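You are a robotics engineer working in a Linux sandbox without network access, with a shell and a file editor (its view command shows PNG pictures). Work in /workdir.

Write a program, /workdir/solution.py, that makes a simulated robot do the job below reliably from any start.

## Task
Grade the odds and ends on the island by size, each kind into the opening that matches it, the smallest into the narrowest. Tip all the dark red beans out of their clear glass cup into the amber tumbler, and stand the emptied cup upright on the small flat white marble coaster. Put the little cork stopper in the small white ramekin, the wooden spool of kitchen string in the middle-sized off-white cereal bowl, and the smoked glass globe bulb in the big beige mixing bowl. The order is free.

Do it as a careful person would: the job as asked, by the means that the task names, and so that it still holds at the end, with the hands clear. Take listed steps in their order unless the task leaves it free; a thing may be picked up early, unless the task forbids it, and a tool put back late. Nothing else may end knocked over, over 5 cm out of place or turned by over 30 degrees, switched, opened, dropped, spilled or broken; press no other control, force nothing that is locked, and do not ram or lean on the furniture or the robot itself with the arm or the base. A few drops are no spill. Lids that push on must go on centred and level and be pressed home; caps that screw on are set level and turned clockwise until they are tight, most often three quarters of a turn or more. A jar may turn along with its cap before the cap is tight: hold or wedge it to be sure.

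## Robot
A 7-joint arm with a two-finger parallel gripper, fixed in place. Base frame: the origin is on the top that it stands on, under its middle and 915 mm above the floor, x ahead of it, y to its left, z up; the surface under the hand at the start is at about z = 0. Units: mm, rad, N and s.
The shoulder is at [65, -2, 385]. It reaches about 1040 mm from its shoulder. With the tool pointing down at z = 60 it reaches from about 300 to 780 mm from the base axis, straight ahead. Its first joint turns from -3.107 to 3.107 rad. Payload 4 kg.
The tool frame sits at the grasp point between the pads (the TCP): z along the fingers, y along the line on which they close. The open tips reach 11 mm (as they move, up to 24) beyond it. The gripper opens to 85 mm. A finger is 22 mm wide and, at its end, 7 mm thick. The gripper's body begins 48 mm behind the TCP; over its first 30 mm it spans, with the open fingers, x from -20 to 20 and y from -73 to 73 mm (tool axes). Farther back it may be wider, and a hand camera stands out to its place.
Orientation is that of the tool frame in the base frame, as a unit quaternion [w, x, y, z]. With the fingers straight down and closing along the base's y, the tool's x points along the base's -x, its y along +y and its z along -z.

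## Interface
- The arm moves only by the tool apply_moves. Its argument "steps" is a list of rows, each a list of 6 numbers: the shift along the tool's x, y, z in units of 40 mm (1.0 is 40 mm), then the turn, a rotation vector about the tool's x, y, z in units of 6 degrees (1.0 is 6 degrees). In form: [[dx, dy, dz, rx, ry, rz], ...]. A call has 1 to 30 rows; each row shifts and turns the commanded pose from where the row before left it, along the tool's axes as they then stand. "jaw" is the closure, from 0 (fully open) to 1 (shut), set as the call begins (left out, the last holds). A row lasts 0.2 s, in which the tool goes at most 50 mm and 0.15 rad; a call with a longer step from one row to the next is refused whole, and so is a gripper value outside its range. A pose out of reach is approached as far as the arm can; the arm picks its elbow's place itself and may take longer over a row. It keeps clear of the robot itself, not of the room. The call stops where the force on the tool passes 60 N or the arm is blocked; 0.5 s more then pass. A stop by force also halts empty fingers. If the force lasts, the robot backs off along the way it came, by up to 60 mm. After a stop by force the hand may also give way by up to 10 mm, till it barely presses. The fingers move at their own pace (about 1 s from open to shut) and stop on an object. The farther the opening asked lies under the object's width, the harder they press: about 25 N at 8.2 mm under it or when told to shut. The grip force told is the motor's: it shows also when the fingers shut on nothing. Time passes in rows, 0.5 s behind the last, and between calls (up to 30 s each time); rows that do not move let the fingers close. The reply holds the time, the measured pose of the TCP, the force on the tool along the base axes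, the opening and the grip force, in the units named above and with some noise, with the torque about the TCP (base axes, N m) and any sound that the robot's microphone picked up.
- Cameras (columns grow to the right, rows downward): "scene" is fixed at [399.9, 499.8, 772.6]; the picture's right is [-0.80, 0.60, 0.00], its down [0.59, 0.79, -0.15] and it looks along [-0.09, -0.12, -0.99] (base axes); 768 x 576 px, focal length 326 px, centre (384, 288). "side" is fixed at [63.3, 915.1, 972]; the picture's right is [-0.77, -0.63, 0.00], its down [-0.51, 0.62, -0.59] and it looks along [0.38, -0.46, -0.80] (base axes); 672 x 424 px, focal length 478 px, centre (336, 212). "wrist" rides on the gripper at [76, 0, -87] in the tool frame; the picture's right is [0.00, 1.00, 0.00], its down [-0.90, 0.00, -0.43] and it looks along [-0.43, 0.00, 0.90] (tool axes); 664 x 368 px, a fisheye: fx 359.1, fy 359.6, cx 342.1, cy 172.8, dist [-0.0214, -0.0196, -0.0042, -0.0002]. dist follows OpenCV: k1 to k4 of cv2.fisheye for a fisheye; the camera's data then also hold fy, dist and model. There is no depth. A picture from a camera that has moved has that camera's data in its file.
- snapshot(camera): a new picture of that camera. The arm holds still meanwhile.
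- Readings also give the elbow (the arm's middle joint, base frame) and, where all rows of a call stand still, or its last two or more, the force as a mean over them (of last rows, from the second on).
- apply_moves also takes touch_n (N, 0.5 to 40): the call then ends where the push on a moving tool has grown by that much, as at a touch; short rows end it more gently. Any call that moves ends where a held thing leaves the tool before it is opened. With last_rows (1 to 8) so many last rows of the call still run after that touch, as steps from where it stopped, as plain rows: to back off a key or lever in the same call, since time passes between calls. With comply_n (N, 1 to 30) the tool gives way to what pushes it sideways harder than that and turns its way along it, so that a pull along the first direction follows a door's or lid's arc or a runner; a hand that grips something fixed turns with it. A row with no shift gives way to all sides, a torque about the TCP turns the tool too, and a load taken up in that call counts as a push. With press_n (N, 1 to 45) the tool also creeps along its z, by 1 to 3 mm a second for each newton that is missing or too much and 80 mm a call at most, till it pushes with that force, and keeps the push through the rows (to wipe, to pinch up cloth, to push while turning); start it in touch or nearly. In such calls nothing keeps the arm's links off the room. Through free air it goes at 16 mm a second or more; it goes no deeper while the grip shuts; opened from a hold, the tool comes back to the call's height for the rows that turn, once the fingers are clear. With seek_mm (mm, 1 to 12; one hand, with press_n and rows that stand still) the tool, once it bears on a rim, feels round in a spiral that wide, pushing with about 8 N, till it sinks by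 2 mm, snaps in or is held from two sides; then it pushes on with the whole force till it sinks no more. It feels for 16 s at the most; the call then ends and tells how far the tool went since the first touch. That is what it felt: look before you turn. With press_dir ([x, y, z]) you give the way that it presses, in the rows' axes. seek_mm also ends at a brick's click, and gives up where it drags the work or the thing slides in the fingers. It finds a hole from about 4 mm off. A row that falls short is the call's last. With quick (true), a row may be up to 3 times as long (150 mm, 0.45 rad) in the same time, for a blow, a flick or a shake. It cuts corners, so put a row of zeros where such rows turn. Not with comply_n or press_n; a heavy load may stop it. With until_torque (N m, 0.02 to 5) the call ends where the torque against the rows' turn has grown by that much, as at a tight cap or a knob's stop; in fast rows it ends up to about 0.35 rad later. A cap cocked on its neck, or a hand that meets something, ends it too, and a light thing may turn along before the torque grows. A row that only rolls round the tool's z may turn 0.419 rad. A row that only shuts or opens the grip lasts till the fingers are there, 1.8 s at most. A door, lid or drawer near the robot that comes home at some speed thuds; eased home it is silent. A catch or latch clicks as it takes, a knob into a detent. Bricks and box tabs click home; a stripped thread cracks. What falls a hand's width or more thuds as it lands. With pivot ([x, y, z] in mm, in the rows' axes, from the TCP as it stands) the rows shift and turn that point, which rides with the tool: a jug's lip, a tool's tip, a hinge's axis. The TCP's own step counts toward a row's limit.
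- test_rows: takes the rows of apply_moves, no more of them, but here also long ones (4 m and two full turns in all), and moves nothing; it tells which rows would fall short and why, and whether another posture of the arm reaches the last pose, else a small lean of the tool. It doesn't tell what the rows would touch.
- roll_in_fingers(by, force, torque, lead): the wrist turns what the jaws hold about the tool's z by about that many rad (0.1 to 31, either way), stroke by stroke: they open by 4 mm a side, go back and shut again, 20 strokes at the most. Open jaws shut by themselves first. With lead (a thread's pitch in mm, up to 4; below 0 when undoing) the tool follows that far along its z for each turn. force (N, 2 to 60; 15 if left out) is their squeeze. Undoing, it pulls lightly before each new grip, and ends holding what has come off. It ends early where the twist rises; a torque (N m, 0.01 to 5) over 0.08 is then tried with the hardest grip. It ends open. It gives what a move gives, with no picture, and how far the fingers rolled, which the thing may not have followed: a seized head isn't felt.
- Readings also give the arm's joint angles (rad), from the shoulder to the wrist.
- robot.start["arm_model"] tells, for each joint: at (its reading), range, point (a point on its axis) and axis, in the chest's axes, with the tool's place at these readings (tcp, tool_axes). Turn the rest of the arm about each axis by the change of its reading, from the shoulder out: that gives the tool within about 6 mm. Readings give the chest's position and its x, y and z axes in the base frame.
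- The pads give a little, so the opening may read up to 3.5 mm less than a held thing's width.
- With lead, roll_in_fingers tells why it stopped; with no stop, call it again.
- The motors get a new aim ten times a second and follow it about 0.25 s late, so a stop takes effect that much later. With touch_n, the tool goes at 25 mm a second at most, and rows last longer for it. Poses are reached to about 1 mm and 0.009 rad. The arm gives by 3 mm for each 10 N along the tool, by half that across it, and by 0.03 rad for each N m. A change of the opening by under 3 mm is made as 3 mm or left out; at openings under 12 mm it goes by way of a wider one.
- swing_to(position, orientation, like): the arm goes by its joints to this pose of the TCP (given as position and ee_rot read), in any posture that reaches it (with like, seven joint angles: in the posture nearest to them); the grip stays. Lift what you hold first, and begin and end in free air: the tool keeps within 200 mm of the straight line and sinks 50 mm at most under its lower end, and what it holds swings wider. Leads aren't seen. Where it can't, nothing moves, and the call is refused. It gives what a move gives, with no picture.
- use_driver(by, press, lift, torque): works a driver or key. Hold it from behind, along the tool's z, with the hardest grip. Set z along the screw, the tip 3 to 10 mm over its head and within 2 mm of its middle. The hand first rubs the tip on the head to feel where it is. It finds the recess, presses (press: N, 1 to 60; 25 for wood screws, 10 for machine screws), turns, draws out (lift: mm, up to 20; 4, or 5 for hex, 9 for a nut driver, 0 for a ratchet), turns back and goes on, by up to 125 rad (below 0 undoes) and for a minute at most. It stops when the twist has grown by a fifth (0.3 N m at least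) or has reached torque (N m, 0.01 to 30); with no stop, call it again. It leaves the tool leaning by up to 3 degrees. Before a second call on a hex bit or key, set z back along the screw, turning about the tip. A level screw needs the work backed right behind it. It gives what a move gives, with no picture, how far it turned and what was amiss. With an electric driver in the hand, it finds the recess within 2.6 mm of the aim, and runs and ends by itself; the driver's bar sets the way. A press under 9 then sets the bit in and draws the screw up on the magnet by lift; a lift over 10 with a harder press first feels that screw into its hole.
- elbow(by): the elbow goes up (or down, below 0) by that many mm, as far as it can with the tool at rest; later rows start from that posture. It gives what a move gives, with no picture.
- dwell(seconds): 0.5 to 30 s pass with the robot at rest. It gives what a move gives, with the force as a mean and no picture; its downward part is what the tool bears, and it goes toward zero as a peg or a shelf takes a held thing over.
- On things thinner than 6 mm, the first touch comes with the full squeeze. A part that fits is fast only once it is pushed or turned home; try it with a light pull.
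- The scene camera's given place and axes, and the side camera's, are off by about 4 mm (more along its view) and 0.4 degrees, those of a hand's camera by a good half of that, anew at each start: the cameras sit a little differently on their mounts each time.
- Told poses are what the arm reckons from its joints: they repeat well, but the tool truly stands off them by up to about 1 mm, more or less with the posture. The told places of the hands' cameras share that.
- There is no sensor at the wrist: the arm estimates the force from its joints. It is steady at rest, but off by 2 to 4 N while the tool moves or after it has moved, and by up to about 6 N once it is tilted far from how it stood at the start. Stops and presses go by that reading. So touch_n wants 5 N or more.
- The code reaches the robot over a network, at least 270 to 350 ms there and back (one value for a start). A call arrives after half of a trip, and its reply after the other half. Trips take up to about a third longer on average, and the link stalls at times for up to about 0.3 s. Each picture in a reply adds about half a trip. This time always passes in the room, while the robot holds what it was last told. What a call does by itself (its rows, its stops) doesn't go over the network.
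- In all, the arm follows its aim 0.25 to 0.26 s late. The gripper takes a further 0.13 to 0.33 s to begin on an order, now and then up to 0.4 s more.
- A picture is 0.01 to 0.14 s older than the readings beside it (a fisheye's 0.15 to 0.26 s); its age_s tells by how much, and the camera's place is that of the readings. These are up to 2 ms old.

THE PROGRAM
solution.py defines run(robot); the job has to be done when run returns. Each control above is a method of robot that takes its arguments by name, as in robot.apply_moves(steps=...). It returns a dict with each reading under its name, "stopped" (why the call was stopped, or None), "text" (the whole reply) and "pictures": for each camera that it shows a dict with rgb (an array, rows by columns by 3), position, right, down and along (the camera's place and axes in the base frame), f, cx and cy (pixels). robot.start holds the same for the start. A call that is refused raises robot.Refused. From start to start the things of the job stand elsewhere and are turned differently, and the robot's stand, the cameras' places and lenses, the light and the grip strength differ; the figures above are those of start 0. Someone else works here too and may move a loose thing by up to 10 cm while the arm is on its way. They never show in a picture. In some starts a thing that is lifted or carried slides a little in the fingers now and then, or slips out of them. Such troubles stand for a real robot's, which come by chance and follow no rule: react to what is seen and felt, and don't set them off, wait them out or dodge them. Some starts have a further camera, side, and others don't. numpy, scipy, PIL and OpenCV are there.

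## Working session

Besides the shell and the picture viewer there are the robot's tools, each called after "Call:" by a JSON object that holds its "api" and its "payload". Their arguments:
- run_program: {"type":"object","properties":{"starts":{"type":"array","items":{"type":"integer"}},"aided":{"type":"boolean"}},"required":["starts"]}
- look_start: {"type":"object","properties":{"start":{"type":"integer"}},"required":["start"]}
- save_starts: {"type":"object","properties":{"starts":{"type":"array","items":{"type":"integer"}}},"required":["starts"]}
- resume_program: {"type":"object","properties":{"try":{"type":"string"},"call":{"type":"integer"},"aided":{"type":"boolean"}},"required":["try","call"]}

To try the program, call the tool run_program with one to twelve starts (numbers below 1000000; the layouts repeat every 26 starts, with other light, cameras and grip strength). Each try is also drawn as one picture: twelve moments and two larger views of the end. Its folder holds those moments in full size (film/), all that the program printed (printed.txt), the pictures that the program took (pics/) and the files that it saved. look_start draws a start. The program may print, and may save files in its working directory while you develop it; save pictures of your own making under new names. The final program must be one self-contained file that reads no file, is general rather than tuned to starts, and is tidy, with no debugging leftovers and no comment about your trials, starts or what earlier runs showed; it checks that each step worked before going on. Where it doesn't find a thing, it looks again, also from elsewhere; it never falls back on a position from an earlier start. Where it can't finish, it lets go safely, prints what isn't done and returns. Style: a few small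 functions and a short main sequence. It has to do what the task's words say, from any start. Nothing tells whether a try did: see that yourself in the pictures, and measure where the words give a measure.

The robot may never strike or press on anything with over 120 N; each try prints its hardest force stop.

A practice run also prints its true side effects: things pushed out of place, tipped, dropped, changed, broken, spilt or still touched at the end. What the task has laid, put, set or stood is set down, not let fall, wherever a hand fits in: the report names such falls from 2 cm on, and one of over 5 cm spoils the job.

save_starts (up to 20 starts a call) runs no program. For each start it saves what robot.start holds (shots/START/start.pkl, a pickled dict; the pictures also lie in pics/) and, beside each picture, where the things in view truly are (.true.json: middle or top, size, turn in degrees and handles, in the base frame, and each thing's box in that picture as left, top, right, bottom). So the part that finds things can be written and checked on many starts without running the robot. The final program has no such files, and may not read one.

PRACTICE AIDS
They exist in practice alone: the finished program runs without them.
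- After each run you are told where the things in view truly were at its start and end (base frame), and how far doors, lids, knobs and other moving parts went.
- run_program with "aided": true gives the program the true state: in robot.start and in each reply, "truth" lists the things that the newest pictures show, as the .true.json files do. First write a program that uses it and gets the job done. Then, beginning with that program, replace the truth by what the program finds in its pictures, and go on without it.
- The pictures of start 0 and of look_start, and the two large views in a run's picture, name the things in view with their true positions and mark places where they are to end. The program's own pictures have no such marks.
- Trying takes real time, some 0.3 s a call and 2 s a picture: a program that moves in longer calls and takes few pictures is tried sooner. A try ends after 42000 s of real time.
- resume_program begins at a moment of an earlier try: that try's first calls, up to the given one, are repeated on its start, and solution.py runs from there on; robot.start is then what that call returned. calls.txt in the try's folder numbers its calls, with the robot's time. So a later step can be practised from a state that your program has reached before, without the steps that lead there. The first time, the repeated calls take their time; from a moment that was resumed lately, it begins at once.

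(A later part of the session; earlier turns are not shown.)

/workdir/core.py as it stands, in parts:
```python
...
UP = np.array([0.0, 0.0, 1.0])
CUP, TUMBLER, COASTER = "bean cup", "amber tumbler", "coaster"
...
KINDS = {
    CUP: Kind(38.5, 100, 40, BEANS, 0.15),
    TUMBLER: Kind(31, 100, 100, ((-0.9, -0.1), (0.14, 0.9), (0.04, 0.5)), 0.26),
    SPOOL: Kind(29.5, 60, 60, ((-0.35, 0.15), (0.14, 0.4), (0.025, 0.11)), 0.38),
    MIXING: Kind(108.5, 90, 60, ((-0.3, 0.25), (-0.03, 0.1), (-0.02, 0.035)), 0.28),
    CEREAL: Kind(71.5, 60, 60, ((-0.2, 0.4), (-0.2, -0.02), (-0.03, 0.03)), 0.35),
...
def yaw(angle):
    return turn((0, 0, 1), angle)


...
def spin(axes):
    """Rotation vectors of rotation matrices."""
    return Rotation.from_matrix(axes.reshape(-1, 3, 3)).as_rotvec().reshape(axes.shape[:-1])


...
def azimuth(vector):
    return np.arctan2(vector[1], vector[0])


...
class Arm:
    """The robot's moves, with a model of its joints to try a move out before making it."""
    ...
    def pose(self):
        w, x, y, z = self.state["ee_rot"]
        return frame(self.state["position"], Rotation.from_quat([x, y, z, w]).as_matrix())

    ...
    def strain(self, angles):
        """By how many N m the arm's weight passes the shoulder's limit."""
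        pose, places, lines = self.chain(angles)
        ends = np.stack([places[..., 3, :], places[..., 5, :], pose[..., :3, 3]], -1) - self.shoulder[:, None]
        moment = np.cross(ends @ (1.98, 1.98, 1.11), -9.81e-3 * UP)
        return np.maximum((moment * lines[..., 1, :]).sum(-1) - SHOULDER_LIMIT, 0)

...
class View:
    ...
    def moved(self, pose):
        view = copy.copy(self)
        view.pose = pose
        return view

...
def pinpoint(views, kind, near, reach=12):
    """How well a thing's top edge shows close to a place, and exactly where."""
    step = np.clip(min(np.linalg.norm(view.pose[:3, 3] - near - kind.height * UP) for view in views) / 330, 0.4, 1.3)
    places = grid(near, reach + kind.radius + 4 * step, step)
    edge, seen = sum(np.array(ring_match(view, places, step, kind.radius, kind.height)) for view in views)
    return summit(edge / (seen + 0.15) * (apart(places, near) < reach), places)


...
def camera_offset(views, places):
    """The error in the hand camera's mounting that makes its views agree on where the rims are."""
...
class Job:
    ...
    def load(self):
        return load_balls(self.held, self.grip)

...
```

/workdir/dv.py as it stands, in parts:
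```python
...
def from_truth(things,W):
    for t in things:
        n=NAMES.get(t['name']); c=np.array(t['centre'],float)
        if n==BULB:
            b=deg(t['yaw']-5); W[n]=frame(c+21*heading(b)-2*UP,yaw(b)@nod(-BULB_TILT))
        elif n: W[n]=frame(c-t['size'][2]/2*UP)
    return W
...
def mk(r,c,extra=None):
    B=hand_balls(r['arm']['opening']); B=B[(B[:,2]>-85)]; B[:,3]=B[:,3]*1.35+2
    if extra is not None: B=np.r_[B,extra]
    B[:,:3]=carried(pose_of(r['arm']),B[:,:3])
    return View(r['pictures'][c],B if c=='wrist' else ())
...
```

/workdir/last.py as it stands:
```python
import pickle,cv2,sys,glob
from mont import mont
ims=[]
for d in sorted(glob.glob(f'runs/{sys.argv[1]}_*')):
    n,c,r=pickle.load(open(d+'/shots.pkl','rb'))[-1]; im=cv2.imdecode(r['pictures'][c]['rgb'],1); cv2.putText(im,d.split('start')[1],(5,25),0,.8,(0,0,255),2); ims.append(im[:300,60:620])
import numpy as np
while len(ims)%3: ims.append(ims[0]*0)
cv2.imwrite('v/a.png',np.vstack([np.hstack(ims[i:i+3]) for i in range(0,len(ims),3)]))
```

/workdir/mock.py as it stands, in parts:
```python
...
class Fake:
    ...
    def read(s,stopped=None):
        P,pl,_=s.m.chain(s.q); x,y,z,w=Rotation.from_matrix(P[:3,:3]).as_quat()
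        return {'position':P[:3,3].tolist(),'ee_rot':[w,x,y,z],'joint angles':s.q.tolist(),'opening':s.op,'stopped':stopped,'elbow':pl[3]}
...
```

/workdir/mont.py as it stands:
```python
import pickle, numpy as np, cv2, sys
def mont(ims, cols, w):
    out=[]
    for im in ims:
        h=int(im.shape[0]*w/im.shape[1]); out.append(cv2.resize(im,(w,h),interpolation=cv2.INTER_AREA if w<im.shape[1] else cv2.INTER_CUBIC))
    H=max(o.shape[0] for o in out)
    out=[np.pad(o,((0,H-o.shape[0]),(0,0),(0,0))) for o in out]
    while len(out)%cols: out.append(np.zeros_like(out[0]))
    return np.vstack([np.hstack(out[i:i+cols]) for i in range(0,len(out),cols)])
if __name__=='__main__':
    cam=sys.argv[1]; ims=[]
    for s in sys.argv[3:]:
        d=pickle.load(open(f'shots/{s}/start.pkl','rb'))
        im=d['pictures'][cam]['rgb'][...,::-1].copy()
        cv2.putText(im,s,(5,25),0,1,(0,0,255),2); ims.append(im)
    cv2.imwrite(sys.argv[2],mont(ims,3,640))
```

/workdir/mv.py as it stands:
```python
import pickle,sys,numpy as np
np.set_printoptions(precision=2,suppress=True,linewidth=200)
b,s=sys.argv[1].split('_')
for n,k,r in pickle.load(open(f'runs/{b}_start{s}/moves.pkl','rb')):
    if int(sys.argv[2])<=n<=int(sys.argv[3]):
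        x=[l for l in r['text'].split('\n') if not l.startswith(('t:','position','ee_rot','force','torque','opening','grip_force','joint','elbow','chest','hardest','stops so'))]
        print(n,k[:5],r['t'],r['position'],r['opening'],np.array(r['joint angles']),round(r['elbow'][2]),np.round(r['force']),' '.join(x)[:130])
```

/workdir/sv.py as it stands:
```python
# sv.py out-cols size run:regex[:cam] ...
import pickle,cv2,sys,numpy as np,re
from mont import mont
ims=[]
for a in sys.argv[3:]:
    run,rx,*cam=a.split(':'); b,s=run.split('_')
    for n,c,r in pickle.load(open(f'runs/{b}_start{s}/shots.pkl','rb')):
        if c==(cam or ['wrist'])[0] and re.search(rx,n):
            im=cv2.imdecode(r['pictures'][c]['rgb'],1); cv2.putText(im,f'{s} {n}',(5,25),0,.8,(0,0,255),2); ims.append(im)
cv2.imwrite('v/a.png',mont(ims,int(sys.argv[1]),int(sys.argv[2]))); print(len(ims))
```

Call:
{"api": "run_program", "payload": {"starts": [128,119,116,124,104,122], "aided": true}}

```text
start 128: the program ran to its end; ended at 540 s after 206 calls; force stops 0; side effects: bean cup was dropped, not set down; picture: runs/027_start128/film.png
truly, at the start (base frame, mm): bean cup middle [731.0, 603.0, 50.0], turned 154.0 degrees; amber tumbler middle [638.0, 532.0, 50.0], turned -77.0 degrees; marble coaster middle [854.0, 365.0, 4.0], turned -101.0 degrees; cork stopper middle [610.0, 433.0, 17.0], turned 6.0 degrees; ramekin middle [564.0, 161.0, 20.0], turned 154.0 degrees; kitchen string spool middle [547.0, 344.0, 30.0], turned 153.0 degrees; cereal bowl middle [467.0, 59.0, 30.0], turned 46.0 degrees; smoked globe bulb middle [292.0, 602.0, 44.0], turned -33.0 degrees; mixing bowl middle [325.0, 256.0, 45.0], turned -43.0 degrees
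truly, at the end (base frame, mm): bean cup middle [766.0, 431.0, 50.0], turned 145.0 degrees; amber tumbler middle [597.0, 548.0, 50.0], turned -79.0 degrees; marble coaster middle [854.0, 365.0, 4.0], turned -101.0 degrees; cork stopper middle [563.0, 159.0, 24.0], turned -7.0 degrees; ramekin middle [564.0, 161.0, 20.0], turned 154.0 degrees; kitchen string spool middle [466.0, 59.0, 37.0], turned 125.0 degrees; cereal bowl middle [467.0, 59.0, 30.0], turned 46.0 degrees; smoked globe bulb middle [343.0, 261.0, 51.0], turned 45.0 degrees; mixing bowl middle [325.0, 256.0, 45.0], turned -43.0 degrees
truly, parts that move: baking cabinet right drawer slides from 0 (shut) to 460 (open) mm: 0 at the start, 0 to 0 on the way, 0 at the end

start 119: the program ran to its end; ended at 318 s after 130 calls; force stops 0; side effects: none; picture: runs/027_start119/film.png
truly, at the start (base frame, mm): bean cup middle [704.0, 455.0, 50.0], turned -148.0 degrees; amber tumbler middle [624.0, 324.0, 50.0], turned 53.0 degrees; marble coaster middle [748.0, 257.0, 4.0], turned -162.0 degrees; cork stopper middle [579.0, 422.0, 17.0], turned 59.0 degrees; ramekin middle [489.0, 173.0, 20.0], turned 43.0 degrees; kitchen string spool middle [366.0, 474.0, 30.0], turned 111.0 degrees; cereal bowl middle [462.0, -8.0, 30.0], turned -112.0 degrees; smoked globe bulb middle [276.0, 619.0, 44.0], turned -31.0 degrees; mixing bowl middle [323.0, 275.0, 45.0], turned -41.0 degrees
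truly, at the end (base frame, mm): bean cup middle [748.0, 256.0, 58.0], turned -42.0 degrees; amber tumbler middle [624.0, 324.0, 50.0], turned 53.0 degrees; marble coaster middle [748.0, 257.0, 4.0], turned -162.0 degrees; cork stopper middle [491.0, 174.0, 24.0], turned 101.0 degrees; ramekin middle [489.0, 173.0, 20.0], turned 43.0 degrees; kitchen string spool middle [461.0, -9.0, 37.0], turned 53.0 degrees; cereal bowl middle [462.0, -8.0, 30.0], turned -112.0 degrees; smoked globe bulb middle [338.0, 271.0, 51.0], turned 50.0 degrees; mixing bowl middle [323.0, 275.0, 45.0], turned -41.0 degrees
truly, parts that move: baking cabinet right drawer slides from 0 (shut) to 460 (open) mm: 0 at the start, 0 to 0 on the way, 0 at the end

start 116: the program ran to its end; ended at 343 s after 137 calls; force stops 0; side effects: none; picture: runs/027_start116/film.png
truly, at the start (base frame, mm): bean cup middle [493.0, 457.0, 50.0], turned 4.0 degrees; amber tumbler middle [846.0, 512.0, 50.0], turned -20.0 degrees; marble coaster middle [709.0, 618.0, 4.0], turned -31.0 degrees; cork stopper middle [617.0, 438.0, 17.0], turned -44.0 degrees; ramekin middle [555.0, 294.0, 20.0], turned 50.0 degrees; kitchen string spool middle [355.0, 503.0, 30.0], turned -155.0 degrees; cereal bowl middle [426.0, 63.0, 30.0], turned 120.0 degrees; smoked globe bulb middle [273.0, 662.0, 44.0], turned -31.0 degrees; mixing bowl middle [319.0, 318.0, 45.0], turned -41.0 degrees
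truly, at the end (base frame, mm): bean cup middle [709.0, 621.0, 58.0], turned 91.0 degrees; amber tumbler middle [846.0, 511.0, 50.0], turned -20.0 degrees; marble coaster middle [709.0, 618.0, 4.0], turned -31.0 degrees; cork stopper middle [556.0, 296.0, 24.0], turned -133.0 degrees; ramekin middle [555.0, 294.0, 20.0], turned 50.0 degrees; kitchen string spool middle [425.0, 63.0, 37.0], turned 166.0 degrees; cereal bowl middle [426.0, 63.0, 30.0], turned 120.0 degrees; smoked globe bulb middle [326.0, 327.0, 51.0], turned 100.0 degrees; mixing bowl middle [319.0, 318.0, 45.0], turned -41.0 degrees
truly, parts that move: baking cabinet right drawer slides from 0 (shut) to 460 (open) mm: 0 at the start, 0 to 0 on the way, 0 at the end

start 124: the program ran to its end; ended at 376 s after 161 calls; force stops 0; side effects: none; picture: runs/027_start124/film.png
truly, at the start (base frame, mm): bean cup middle [654.0, 470.0, 50.0], turned -77.0 degrees; amber tumbler middle [758.0, 384.0, 50.0], turned 140.0 degrees; marble coaster middle [825.0, 491.0, 4.0], turned 48.0 degrees; cork stopper middle [370.0, 491.0, 17.0], turned 84.0 degrees; ramekin middle [649.0, 135.0, 20.0], turned -54.0 degrees; kitchen string spool middle [558.0, 619.0, 30.0], turned 76.0 degrees; cereal bowl middle [496.0, 49.0, 30.0], turned 164.0 degrees; smoked globe bulb middle [322.0, 616.0, 44.0], turned -39.0 degrees; mixing bowl middle [341.0, 247.0, 45.0], turned 37.0 degrees
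truly, at the end (base frame, mm): bean cup middle [826.0, 491.0, 58.0], turned -94.0 degrees; amber tumbler middle [758.0, 384.0, 50.0], turned 140.0 degrees; marble coaster middle [825.0, 491.0, 4.0], turned 48.0 degrees; cork stopper middle [650.0, 136.0, 24.0], turned 39.0 degrees; ramekin middle [649.0, 135.0, 20.0], turned -54.0 degrees; kitchen string spool middle [497.0, 49.0, 37.0], turned 30.0 degrees; cereal bowl middle [496.0, 49.0, 30.0], turned 164.0 degrees; smoked globe bulb middle [364.0, 252.0, 53.0], turned 36.0 degrees; mixing bowl middle [341.0, 247.0, 45.0], turned 37.0 degrees

start 104: the program ran to its end; ended at 313 s after 132 calls; force stops 0; side effects: none; picture: runs/027_start104/film.png
truly, at the start (base frame, mm): bean cup middle [564.0, 460.0, 50.0], turned 105.0 degrees; amber tumbler middle [653.0, 524.0, 50.0], turned 32.0 degrees; marble coaster middle [736.0, 665.0, 4.0], turned 172.0 degrees; cork stopper middle [692.0, 386.0, 17.0], turned 163.0 degrees; ramekin middle [642.0, 240.0, 20.0], turned -39.0 degrees; kitchen string spool middle [521.0, 313.0, 30.0], turned 18.0 degrees; cereal bowl middle [483.0, 61.0, 30.0], turned 140.0 degrees; smoked globe bulb middle [261.0, 648.0, 44.0], turned -32.0 degrees; mixing bowl middle [326.0, 230.0, 45.0], turned -117.0 degrees
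truly, at the end (base frame, mm): bean cup middle [735.0, 667.0, 58.0], turned 126.0 degrees; amber tumbler middle [653.0, 524.0, 50.0], turned 32.0 degrees; marble coaster middle [736.0, 665.0, 4.0], turned 172.0 degrees; cork stopper middle [642.0, 239.0, 24.0], turned 163.0 degrees; ramekin middle [642.0, 240.0, 20.0], turned -39.0 degrees; kitchen string spool middle [485.0, 60.0, 37.0], turned -9.0 degrees; cereal bowl middle [483.0, 61.0, 30.0], turned 140.0 degrees; smoked globe bulb middle [345.0, 230.0, 53.0], turned 32.0 degrees; mixing bowl middle [326.0, 230.0, 45.0], turned -117.0 degrees
truly, parts that move: baking cabinet right drawer slides from 0 (shut) to 460 (open) mm: 0 at the start, 0 to 0 on the way, 0 at the end

start 122: the program ran to its end; ended at 334 s after 135 calls; force stops 0; side effects: none; picture: runs/027_start122/film.png
truly, at the start (base frame, mm): bean cup middle [674.0, 637.0, 50.0], turned -98.0 degrees; amber tumbler middle [865.0, 359.0, 50.0], turned 37.0 degrees; marble coaster middle [781.0, 536.0, 4.0], turned 53.0 degrees; cork stopper middle [646.0, 420.0, 17.0], turned -59.0 degrees; ramekin middle [567.0, 465.0, 20.0], turned 132.0 degrees; kitchen string spool middle [464.0, 729.0, 30.0], turned -40.0 degrees; cereal bowl middle [510.0, 64.0, 30.0], turned -14.0 degrees; smoked globe bulb middle [334.0, 668.0, 44.0], turned -36.0 degrees; mixing bowl middle [377.0, 292.0, 45.0], turned 44.0 degrees
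truly, at the end (base frame, mm): bean cup middle [783.0, 536.0, 58.0], turned -79.0 degrees; amber tumbler middle [865.0, 359.0, 50.0], turned 37.0 degrees; marble coaster middle [781.0, 536.0, 4.0], turned 53.0 degrees; cork stopper middle [568.0, 466.0, 24.0], turned 18.0 degrees; ramekin middle [567.0, 465.0, 20.0], turned 132.0 degrees; kitchen string spool middle [510.0, 64.0, 37.0], turned -56.0 degrees; cereal bowl middle [510.0, 64.0, 30.0], turned -14.0 degrees; smoked globe bulb middle [386.0, 293.0, 51.0], turned 47.0 degrees; mixing bowl middle [377.0, 292.0, 45.0], turned 44.0 degrees
truly, parts that move: baking cabinet right drawer slides from 0 (shut) to 460 (open) mm: 0 at the start, 0 to 0 on the way, 0 at the end
```

```bash
cd /workdir && python lg.py 027 && python last.py 027
```

```text
104 S9:5 74.2>74.2@75 t1/74.2 bulb✓35 57.2>57.2@90 t1/57.2 spool✓2 24.1>24.1@80 t2/24.1 cork✓1 74.9>74.9@34 P t2/74.9 bean✓2 «elbow 392 []» «STRAYS [(27, 43, 24), (8, 46, 132), (-49, 14, 51)] side -52 [ 1. -1.  3.]» «end 312.1 938»
116 S9:2 72.7>72.7@78 t1/72.7 bulb✓27 56.2>56.2@90 t1/56.2 spool✓1 24.1>24.1@80 t3/24.1 cork✓2 74.9>74.9@20 «STOP 95 stopped in row 12: the arm was blocked; the commanded pose is now the measured one [804.6, 577.4, 160.9] [-1.1, 2.1, 0.9]» «STOP 96 stopped in row 8: the arm was blocked; the commanded pose is now the measured one [798.6, 573.3, 134.8] [0.3, 1.2, 1.1]» «bean cup: a move was cut short (stopped in row 12: the arm was blocked; the commanded pose is now the measured one)» 74.9 P t1/74.9 bean✓3 «elbow 331 []» «STRAYS [(19, 49, 402), (-27, 40, 139), (-41, 27, 24)] side -78 [-1.  1.  2.]» «end 342.0 1079»
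119 S9:2 74.0>74.0@75 t4/74.0 bulb✓28 59.2>59.2@90 t0/59.2 spool✓1 24.1>24.1@80 t1/24.1 cork✓2 74.7>74.7@30 ok 97 amber tumbler 5 ok 99 amber tumbler 6 P t0/74.7 bean✓1 «elbow 361 []» «STRAYS [(-162, 112, 193), (45, 10, 54)] side 52 [-5. -3. -1.]» «end 316.9 1006»
122 S9:2 73.1>73.1@78 t1/72.8 bulb✓25 58.3>58.3@70 t-1/58.0 spool✓0 24.1>24.1@80 t-0/24.1 cork✓1 74.8>74.8@30 P t2/74.5 bean✓2 «elbow 361 []» «STRAYS [(37, 44, 56), (16, 46, 191), (-17, 46, 33)] side -65 [-1. -1.  1.]» «end 333.1 1045»
124 S9:4 72.8>72.8@75 t1/72.8 bulb✓40 «MOVED spool [558.0, 619.0, 30.0] [512.0, 639.0, 30.0] 0 tcp [543.7, 602.5, 102.2]» «spool: the spool is not where it was» S8:3 55.6>55.6@80 t2/55.6 spool✓1 24.0>24.0@80 t1/24.0 cork✓1 76.0>76.0@40 P t2/76.0 bean✓1 «elbow 403 []» «STRAYS [(12, 44, 20), (-44, 17, 22)] side -42 [-3. -0. -0.]» «end 375.8 1155»
128 S9:2 73.2>73.2@75 t3/66.3 bulb✓35 57.3>57.3@90 t-0/57.3 spool✓1 24.0>24.0@80 t-1/24.0 cork✓2 «MOVED amber tumbler [638.0, 532.0, 50.0] [592.0, 569.0, 50.0] 0 tcp [714.5, 550.3, 129.4]» 77.7>77.7@42 «bean cup: the amber tumbler is not where it was» 77.7 rim[1.3, -0.6, 6.0] «off 126 g [ 0.2  0.1 -5.7] [ 1.1  1.   0.4  1.  -0.5  0.7 -1.1]» P «bean cup: there are still beans in the cup» 75.3 rim[11.2, -0.4, -6.0] ok 139 amber tumbler 5 «MOVED amber tumbler [595.0, 563.0, 50.0] [596.0, 558.0, 50.0] 0 tcp [574.9, 575.2, 164.3]» «MOVED amber tumbler [596.0, 558.0, 50.0] [597.0, 554.0, 50.0] 0 tcp [575.8, 572.2, 162.3]» «off 150 g [-2.2  0.7 -9.2] [ 1.1  1.   0.4  1.  -0.4  0.7 -1.1]» P rim[4.4, -2.0, 2.0] «bean cup: there are still beans in the cup» 73.5 «bean cup: the amber tumbler is not where it was» 73.5 rim[5.4, -0.4, 4.0] P «STOP 190 stopped in row 8: the held thing left the tool; the commanded pose is now the measured one [740.2, 436.0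, 223.9] [-0.3, 0.9, 0.9]» «SOUND 190 heard: thud» «bean cup: a move was cut short (stopped in row 8: the held thing left the tool; the commanded pose is now the measured one)» 0.0 «bean cup: the bean cup is not to be seen» «bean cup: the bean cup is not to be seen» «bean cup: the bean cup is not to be seen» «bean cup: the bean cup is not to be seen» «bean cup: the bean cup is not to be seen» «not done: the bean cup is not in its place (coaster)» «elbow 366 []» «STRAYS [(-231, 5, 4230), (57, -86, 54)] side 42 [-11.  26. -28.] [-17.  29. -32.] [ -7. -16. -24.]» «end 539.2 1881»
```

View /workdir/v/a.png

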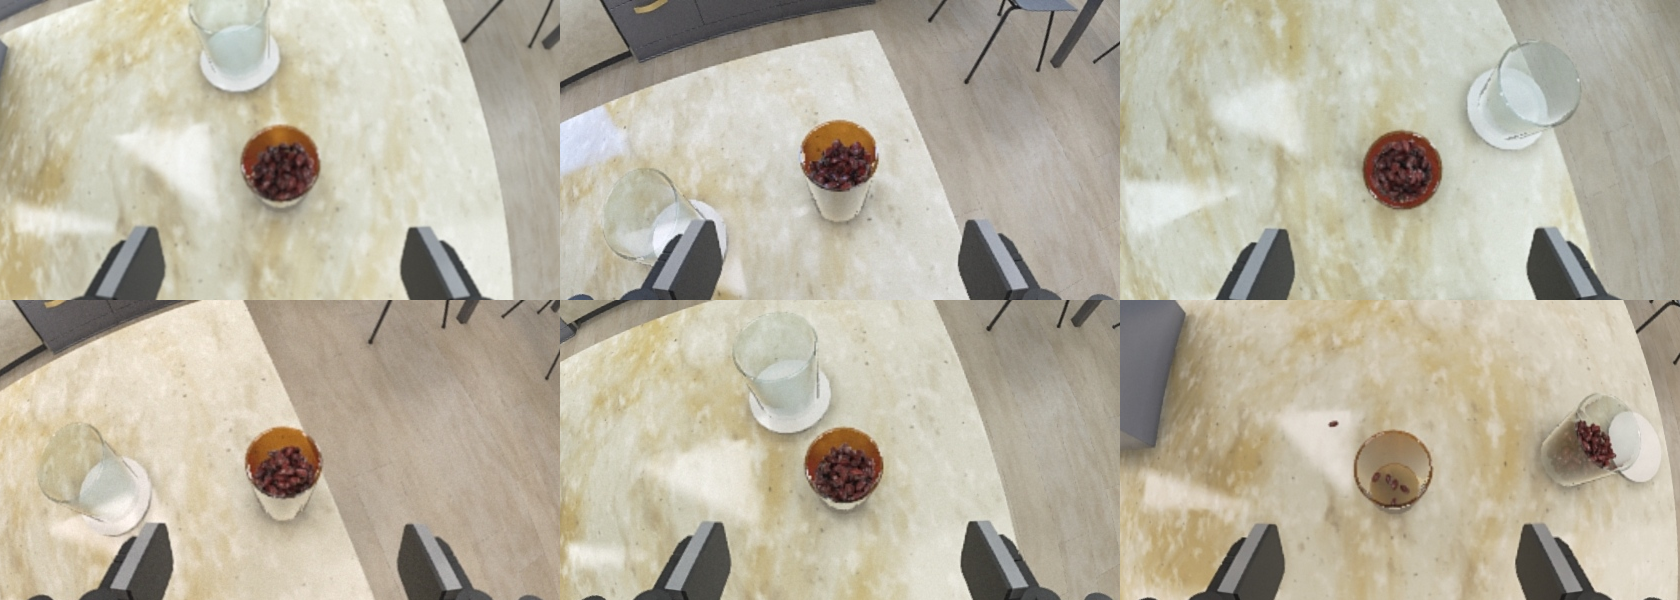

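```bash
cd /workdir && python - <<'E'
import glob,re
for d in sorted(glob.glob('runs/01[34]_*')+glob.glob('runs/02[07]_*')):
    try: L=open(d+'/log.txt').read()
    except: continue
    print(d[5:],re.findall(r"'ambe': (\d+)",L),re.findall(r'ok \d+ amber tumbler (\d+)',L),[ [round(float(x)) for x in r.split()] for r in re.findall(r'rim \d+ \[(.*)\]',L)])
E
python mv.py 027_116 91 104 | cut -c1-150
```

```text
013_start21 ['1'] ['1', '1', '1'] [[1, 1, 0], [-3, 0, 2], [0, 0, -2], [-1, 0, 2]]
013_start5 ['1'] ['2', '2', '2'] [[2, 1, -2], [-1, 0, 0], [0, 1, 0], [-1, 0, 2]]
014_start78 ['1'] ['3', '3', '3', '2', '3', '3'] [[4, -1, 0], [0, 0, 0], [-1, -1, 0], [0, 0, 0], [1, 1, 0], [0, 0, 0], [0, 0, 0], [0, 0, 0]]
014_start79 ['3', '1', '2', '2', '3', '3', '2', '2', '2', '2', '2'] ['5', '5', '6'] [[2, -1, -10], [2, 0, -2], [-2, -1, 2], [2, 1, 2]]
014_start80 ['2'] ['3', '4', '4'] [[0, -1, -2], [-2, 0, 2], [2, 1, -2], [0, -1, 6]]
014_start81 ['2', '2'] ['5', '5', '5', '3', '5', '6'] [[2, -2, -2], [-2, 0, 2], [-1, 0, 0], [7, 0, -8], [3, 0, -4], [0, 0, 0], [0, 0, 0], [-1, -1, 0]]
014_start82 ['1'] ['1', '1', '1'] [[1, 1, -2], [0, 0, 2], [0, -1, 0], [-2, 1, 2]]
014_start84 ['1', '1', '2'] ['4', '3', '4', '2', '3', '3', '2', '2', '4'] [[1, -1, 0], [-1, 0, 0], [0, 0, 0], [-2, -1, 2], [0, 0, 0], [2, 0, -2], [5, 0, 6], [-4, 0, 2], [1, 0, 0], [2, 0, -2]]
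014_start85 ['2'] ['1', '2', '2', '2', '2', '3', '2', '3', '3', '1', '2', '3'] [[0, 0, 2], [0, 0, 0], [-1, 0, 0], [0, 0, 0], [1, 0, 0], [-1, 0, 0], [-1, 0, 0], [1, 0, 0], [0, 0, 0], [0, -1, 0], [0, 0, 0], [0, 1, 0], [1, 0, 0]]
014_start86 ['1'] ['3', '3', '4'] [[-3, 0, 0], [1, 0, 0], [0, 0, 0], [1, 0, 0]]
014_start87 ['2', '2'] ['1', '2', '2'] [[0, -1, 0], [1, 0, 0], [0, 0, 0], [10, -1, 4]]
014_start88 ['0'] ['2', '3', '3'] [[0, 1, 0], [1, 0, 0], [0, 0, 0], [0, -1, 0]]
014_start89 ['1', '1', '2'] ['1', '1', '1', '2', '2', '2'] [[3, 1, -10], [-2, -1, 4], [-1, 0, 0], [1, 0, 0], [0, 2, -2], [-1, -1, 2], [0, -1, 0], [2, 0, -6]]
014_start90 ['1'] ['1', '2', '1'] [[-2, 0, 2], [0, -1, -2], [2, 1, 0], [0, 0, 0]]
020_start102 ['2', '2', '3'] ['1', '2', '2'] [[3, 0, -4], [0, 0, 4], [-1, 0, 2], [1, 1, -4], [-2, -1, 4]]
020_start110 ['1', '2', '2', '1'] ['2', '2', '2'] [[1, 0, -2], [0, 1, 0], [1, 0, 0], [2, 0, 4]]
020_start117 ['1', '0', '1'] ['1', '2', '2'] [[0, -3, 2], [-1, 0, 0], [1, 0, 0], [-2, 1, 0]]
020_start121 ['3', '3', '3'] ['3', '3', '3'] [[-2, -2, 0], [1, 1, 0], [0, -1, 0], [0, 0, 0]]
027_start104 ['1'] ['3', '3', '4'] [[4, -1, 0], [3, -2, -2], [-3, 0, 2], [-2, 1, 2]]
027_start116 ['2'] ['3', '3', '3'] [[-1, -1, 0], [0, 0, 0], [0, -1, 0], [-2, 1, 0]]
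027_start119 ['2'] ['4', '5', '6'] [[1, -1, 0], [0, 0, 0], [-2, 0, 0], [1, -2, 0]]
027_start122 ['2'] ['3', '4', '3'] [[3, -1, -2], [-1, 1, 2], [-1, 0, 2], [0, -1, 0]]
027_start124 ['1', '1'] ['1', '1', '1'] [[2, -1, 0], [0, -1, 0], [-1, 1, 2], [-1, 0, 0]]
027_start128 ['2'] ['4', '3', '4', '3', '4', '5', '3', '3', '4'] [[-1, 0, -2], [1, -1, -4], [-1, 0, 2], [1, -1, 6], [0, 2, 2], [11, 0, -6], [0, 0, -2], [0, 0, 0], [4, -2, 2], [0, 1, 0], [-1, 1, 2], [0, 0, 0], [5, 0, 4]]
91 apply 200.2 [489.6, 457.2, 44.9] 85.3 [ 1.35  1.61  0.24  0.74  0.89  1.44 -2.33] 368 [-1.  3.  6.] 
92 apply 202.2 [489.5, 457.9, 45.3] 74.9 [ 1.36  1.61  0.24  0.74  0.89  1.44 -2.33] 368 [-1.  3.  5.] mean force: [-1.26, 2.81, 5.51]
93 apply 205.7 [489.5, 457.1, 174.9] 74.9 [ 1.37  1.33  0.24  0.97  0.92  1.45 -2.27] 484 [0. 2. 1.] 
94 apply 209.6 [806.8, 582.9, 187.6] 74.9 [ 0.75  1.33  0.03  0.69  1.07  0.28 -2.09] 485 [0. 3. 2.] 
95 apply 213.7 [804.6, 577.4, 160.9] 74.9 [ 0.57  1.35 -0.19  0.78  0.95 -0.01 -2.13] 480 [-1.  2.  1.] stopped in row 12: the arm was blocked; the co
96 apply 216.6 [798.6, 573.3, 134.8] 74.9 [ 0.77  1.39  0.11  0.68  0.91  0.25 -2.  ] 462 [0. 1. 1.] stopped in row 8: the arm was blocked; the comman
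97 apply 218.4 [798.5, 573.1, 134.0] 74.9 [ 0.77  1.39  0.1   0.68  0.91  0.26 -2.  ] 461 [0. 3. 2.] mean force: [0.49, 2.13, 1.73]
98 apply 223.4 [767.9, 549.5, 145.5] 74.9 [ 0.91  1.28  0.41  0.97  0.89  0.05 -2.24] 502 [1. 3. 2.] 
99 apply 225.7 [768.9, 549.7, 231.0] 74.9 [ 0.8   1.13  0.14  0.97  0.96  0.22 -2.07] 565 [-1.  4.  2.] 
100 apply 227.8 [811.2, 584.4, 188.5] 74.9 [ 0.99  1.44  0.88  0.86  0.57 -0.24 -2.3 ] 435 [0. 2. 3.] 
101 apply 231.3 [812.5, 582.0, 189.7] 74.9 [ 0.91  1.45  0.79  0.92  0.33 -0.51 -2.4 ] 433 [0. 3. 2.] 
103 apply 235.1 [809.5, 580.6, 140.4] 74.9 [ 0.91  1.53  0.81  0.87  0.23 -0.52 -2.35] 395 [0. 3. 1.] 
```

```bash
cd /workdir && python - <<'E'
import pickle,numpy as np,glob
import core
from core import *
core.SHOULDER_LIMIT=0
for d in sorted(glob.glob('runs/01[34]_*')+glob.glob('runs/02[0-7]_*')):
    try: M=pickle.load(open(d+'/moves.pkl','rb'))
    except: continue
    class R: start=pickle.load(open(f'shots/{int(d.split("start")[1])%26}/start.pkl','rb'))
    a=Arm(R); out=[]
    for n,k,r in M:
        s=float(a.strain(np.array(r['joint angles'])))
        if s>30.25: out.append(f"{n}:{s:.1f}{'' if r['opening']>80 else 'h'}@{r['position'][2]:.0f}{'!' if 'blocked' in str(r['stopped']) else ''}")
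    if out: print(d[5:],*out[:24])
E
python mv.py 027_116 105 120 | cut -c1-100
```

```text
020_start102 172:30.4@111 174:31.9@67 175:31.9h@67
020_start121 173:30.9@50 174:30.9h@50 177:30.9h@195 178:30.6h@194 180:30.7h@144 182:30.4h@148 189:30.8h@194 190:31.0h@196
025_start121 32:30.9@48 33:30.9h@47 36:30.8h@189 37:30.5h@192 39:30.7h@142 41:30.3h@144 46:30.8h@191
026_start121 31:30.9@49 32:30.8h@48
027_start104 112:31.6h@182 114:31.8h@103 116:31.9h@91 117:31.9h@63 118:31.9@63
027_start116 94:31.7h@188 95:31.3h@161! 96:31.5h@135! 97:31.6h@134 100:30.3h@188 101:30.4h@190 103:30.4h@140 105:30.5h@143 107:30.5h@147 108:30.6h@149 109:30.6h@151 110:30.6h@152 111:30.7h@154 112:30.7h@154 113:30.7h@156 114:30.7h@155 115:30.7h@161 116:30.7h@162 118:30.8h@190
027_start122 55:30.4@104 57:31.4@38 58:31.3h@38 59:31.1h@166
027_start124 89:30.3@103 91:30.8@41 92:30.8h@41 93:30.5h@171 147:30.5h@111 149:30.5h@101 150:30.6h@73 151:30.7@73
027_start128 90:31.5@85 91:31.6h@86
105 apply 239.7 [812.3, 574.0, 143.3] 74.9 [ 0.84  1.55  0.72  0.87  0.21 -0.66 -2.46] 391 [-0.  3. 
107 apply 247.6 [816.8, 565.4, 146.7] 74.9 [ 0.8   1.55  0.66  0.87  0.18 -0.72 -2.49] 390 [0. 3. 1.
108 apply 254.6 [819.5, 563.9, 148.9] 74.9 [ 0.78  1.56  0.65  0.84  0.19 -0.75 -2.55] 385 [0. 4. 2.
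109 apply 261.6 [819.6, 562.4, 151.1] 74.9 [ 0.76  1.56  0.62  0.85  0.2  -0.77 -2.57] 387 [1. 2. 3.
110 apply 268.4 [821.7, 558.3, 152.1] 74.9 [ 0.75  1.57  0.61  0.84  0.18 -0.79 -2.59] 382 [-1.  4. 
111 apply 275.3 [822.0, 557.9, 153.8] 74.9 [ 0.74  1.58  0.59  0.82  0.17 -0.83 -2.62] 377 [2. 4. 4.
112 apply 282.2 [823.4, 553.9, 154.4] 74.9 [ 0.72  1.58  0.57  0.83  0.18 -0.84 -2.64] 378 [1. 4. 4.
113 apply 289.1 [823.8, 550.6, 155.6] 74.9 [ 0.71  1.58  0.54  0.82  0.18 -0.86 -2.67] 376 [0. 3. 2.
114 apply 292.7 [824.2, 550.5, 154.7] 74.9 [ 0.7   1.6   0.54  0.81  0.16 -0.87 -2.68] 370 [0. 3. 3.
115 apply 296.0 [828.4, 541.3, 161.4] 74.9 [ 0.66  1.62  0.46  0.78  0.16 -0.93 -2.78] 362 [-0.  4. 
116 dwell 298.4 [828.2, 541.6, 161.5] 74.9 [ 0.66  1.62  0.46  0.78  0.16 -0.93 -2.78] 362 [-0.  4. 
117 apply 303.0 [807.7, 583.0, 190.5] 74.9 [ 1.    1.44  0.9   0.89  0.52 -0.26 -2.27] 436 [0. 4. 3.
118 elbow 306.6 [808.1, 582.7, 190.1] 74.9 [ 0.84  1.34  0.39  0.88 -0.11 -0.2  -1.17] 480 [-1.  3. 
119 apply 309.6 [707.0, 618.3, 172.9] 74.9 [ 0.9   1.3   0.49  1.16  0.5  -0.67 -0.81] 495 [1. 4. 1.
```

```bash
cd /workdir && sed -n 1,16p e14.py | cut -c1-260; python sv.py 6 280 027_119:take_aim 027_104:take_aim 027_122:take_aim 027_124:take_aim
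```

```text
from dv import *
def load(run):
    S=pickle.load(open(f'runs/{run}/shots.pkl','rb'))
    for n,c,r in S: r['pictures'][c]['rgb']=cv2.imdecode(r['pictures'][c]['rgb'],1)[...,::-1].copy()
    return S
if __name__=='__main__':
    S=load('014_start79'); ims=[]; T=np.array([626,612,28.])
    for n,c,r in S:
        k=int(n.split()[0])
        if 57<k<135 or k in(50,52,51,53):
            v=mk(r,c); p=v.pixels(T if k>55 else np.array([542,652,30.])).astype(int); im=r['pictures'][c]['rgb']; h=int(70*v.lens['f']/np.linalg.norm(v.pose[:3,3]-T))
            if h<p[0]<im.shape[1]-h and h*.6<p[1]<im.shape[0]-h*.6:
                o=cv2.resize(cv2.copyMakeBorder(im,h,h,h,h,0)[p[1]:p[1]+2*h,p[0]:p[0]+2*h,::-1],(260,260),interpolation=cv2.INTER_CUBIC); cv2.putText(o,f'{k} {c}',(5,20),0,.6,(0,0,255),2); ims.append(o)
    cv2.imwrite('v/a.png',mont(ims[:18],6,260))
    print([t for t in S[40][2]['truth'] if 'spool' in t['name']])
12
```

View /workdir/v/a.png

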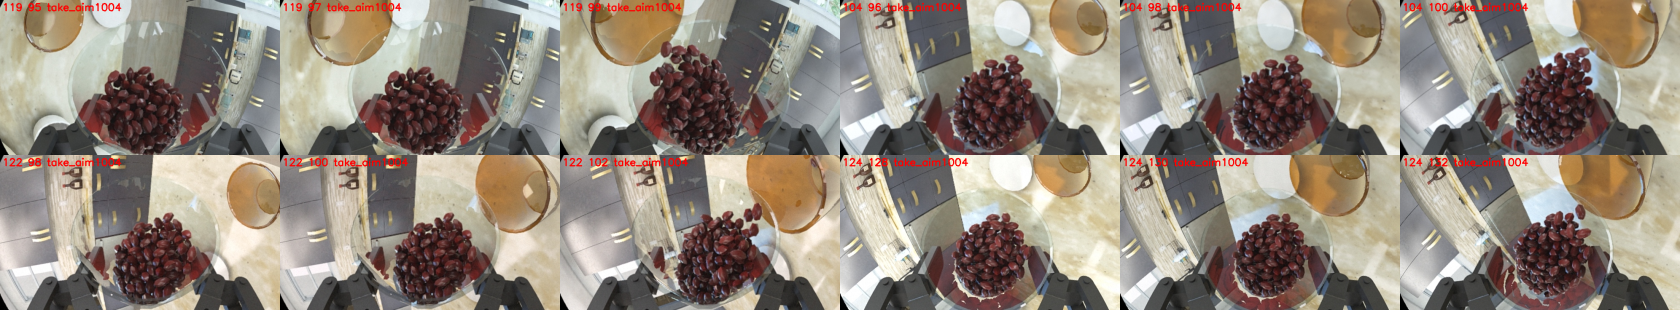

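```bash
cd /workdir && grep -n -A6 "def mk" dv.py | cut -c1-220; cat > e24.py <<'E'
from e14 import *
np.set_printoptions(precision=1,suppress=True,linewidth=220)
for d in sorted(glob.glob('runs/02[07]_*')+glob.glob('runs/014_start8[0168]')):
    S=load(d[5:]); tour=[mk(r,c) for n,c,r in S if 'tour' in n][:10]
    T={}
    for n,c,r in S[:14]:
        for t in r['truth']: T[t['name']]=t
    W=from_truth(T.values(),{}); off=camera_offset(tour,{n:W[n][:3,3]*(1,1,0) for n in KINDS if n in W})
    out=[]
    for n,c,r in [x for x in S if 'take_aim' in x[0] or x[0].split()[1].startswith('pour')][:3]:
        t=np.array([t for t in r['truth'] if 'tumbler' in t['name']][0]['centre'])*(1,1,0); v=mk(r,c); A=yaw(-azimuth(t-v.pose[:3,3]))
        out.append(np.r_[(pinpoint([v.moved(v.pose@off)],KINDS[TUMBLER],t)[1]-t)[:2],(pinpoint([v],KINDS[TUMBLER],t)[1]-t)[:2]])
    t0=W[TUMBLER][:3,3]*(1,1,0)
    print(d[5:],off[:3,3],np.degrees(spin(off[:3,:3])),'S',(pinpoint([v.moved(v.pose@off) for v in tour],KINDS[TUMBLER],t0)[1]-t0)[:2],out[0],out[2],'ray',(t+100*UP-v.pose[:3,3]).round(),'ax',v.pose[:3,2])
E
python e24.py
```

```text
15:def mk(r,c,extra=None):
16-    B=hand_balls(r['arm']['opening']); B=B[(B[:,2]>-85)]; B[:,3]=B[:,3]*1.35+2
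17-    if extra is not None: B=np.r_[B,extra]
18-    B[:,:3]=carried(pose_of(r['arm']),B[:,:3])
19-    return View(r['pictures'][c],B if c=='wrist' else ())
20-def views(run,tags=('start','survey')):
21-    S=pickle.load(open(f'{run}/shots.pkl','rb')); T={}; V=[]
014_start80 [ 4.  -2.5 -0.5] [0.  0.1 0.3] S [ 1.2 -2.1] [ 1.6 -2.3 -3.5 -2.3] [ 1.7 -3.4 -3.8 -1.8] ray [ 34. -40. -69.] ax [ 0.5 -0.8 -0.3]
014_start81 [3.9 0.4 1.2] [0.1 0.  0. ] S [-0.2 -1.1] [-0.  -3.3 -2.   0.7] [-0.6 -4.  -2.5  2. ] ray [ 28. -48. -59.] ax [ 0.3 -0.9 -0.2]
014_start86 [ 0.4  2.9 -4.2] [ 0.1 -0.1  0.2] S [-0.1 -0.3] [-1.5 -3.5 -0.5 -4.1] [-2.7 -3.7 -0.5 -3.6] ray [ -2. -48. -79.] ax [-0.2 -0.9 -0.4]
014_start88 [ 3.6  1.2 -1.4] [-0.1 -0.  -0. ] S [ 0.1 -0. ] [-1.4 -1.8 -1.5  0.8] [-1.3 -2.5 -1.4  1.8] ray [ 14. -53. -72.] ax [ 0.1 -1.  -0.3]
020_start102 [-0.5  0.6 -2.7] [ 0.3 -0.1 -0.2] S [0.7 1.8] [-1.7  1.5 -2.   2.9] [-0.  -0.1  2.1 -0.5] ray [ 43. -33. -92.] ax [ 0.7 -0.4 -0.5]
020_start110 [ 2.9 -0.2  0.7] [-0.3  0.2  0.2] S [1.3 0.3] [-0.4 -0.6  1.3  2.9] [-0.4 -0.4  1.7  3.7] ray [-37. -36. -80.] ax [-0.7 -0.6 -0.4]
020_start117 [ 2.3 -1.5 -1.2] [ 0.1 -0.1  0.1] S [ 0.5 -0.1] [-1.2  0.  -1.9  3.1] [-1.  -0.4 -1.9  3.6] ray [ -0.  49. -83.] ax [-0.2  0.9 -0.4]
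020_start121 [3.8 2.4 3.2] [-0.2  0.2 -0. ] S [2.8 0.9] [-1.9  1.4  1.9  0.5] [-2.5  1.4  1.2  1.1] ray [ 19.  46. -81.] ax [ 0.2  0.9 -0.4]
027_start104 [1.9 0.2 1.5] [ 0.1 -0.1 -0. ] S [-1.2 -0.6] [-2.3 -0.7 -1.8 -0.5] [-2.9 -2.2 -1.5 -0.5] ray [ 11.  59. -76.] ax [ 0.1  0.9 -0.4]
027_start116 [2.6 2.3 0.5] [-0.   0.1  0.1] S [0.8 2. ] [-2.2  0.3  1.6  1.6] [-3.  -1.   0.9  1.4] ray [ 40.  50. -63.] ax [ 0.3  0.9 -0.2]
027_start119 [-0.8 -0.2  1.2] [ 0. -0.  0.] S [-0.1 -2.4] [ 1.2 -4.6  1.3 -4.6] [ 0.7 -6.2  1.  -6.9] ray [ 28. -40. -75.] ax [ 0.3 -0.9 -0.4]
027_start122 [ 0.9  0.4 -5.3] [-0.  -0.2 -0.1] S [ 1.  -1.7] [-2.2 -0.9 -1.1  2.4] [-1.9 -1.3 -0.9  1.6] ray [ 25.  51. -70.] ax [ 0.2  0.9 -0.3]
027_start124 [ 0.4  1.5 -0.9] [ 0.1 -0.1  0.1] S [1.1 1. ] [-0.3  1.6  1.   1.3] [-0.4  1.8  0.6  0.5] ray [ -2.  64. -74.] ax [ 0.   0.9 -0.4]
027_start128 [ 1.6  1.  -0.2] [ 0.1  0.2 -0. ] S [0.8 2.4] [-1.8  3.6 -0.5  5.7] [-1.   3.2  0.4  4.9] ray [ -29.   62. -116.] ax [-0.2  0.8 -0.6]
```

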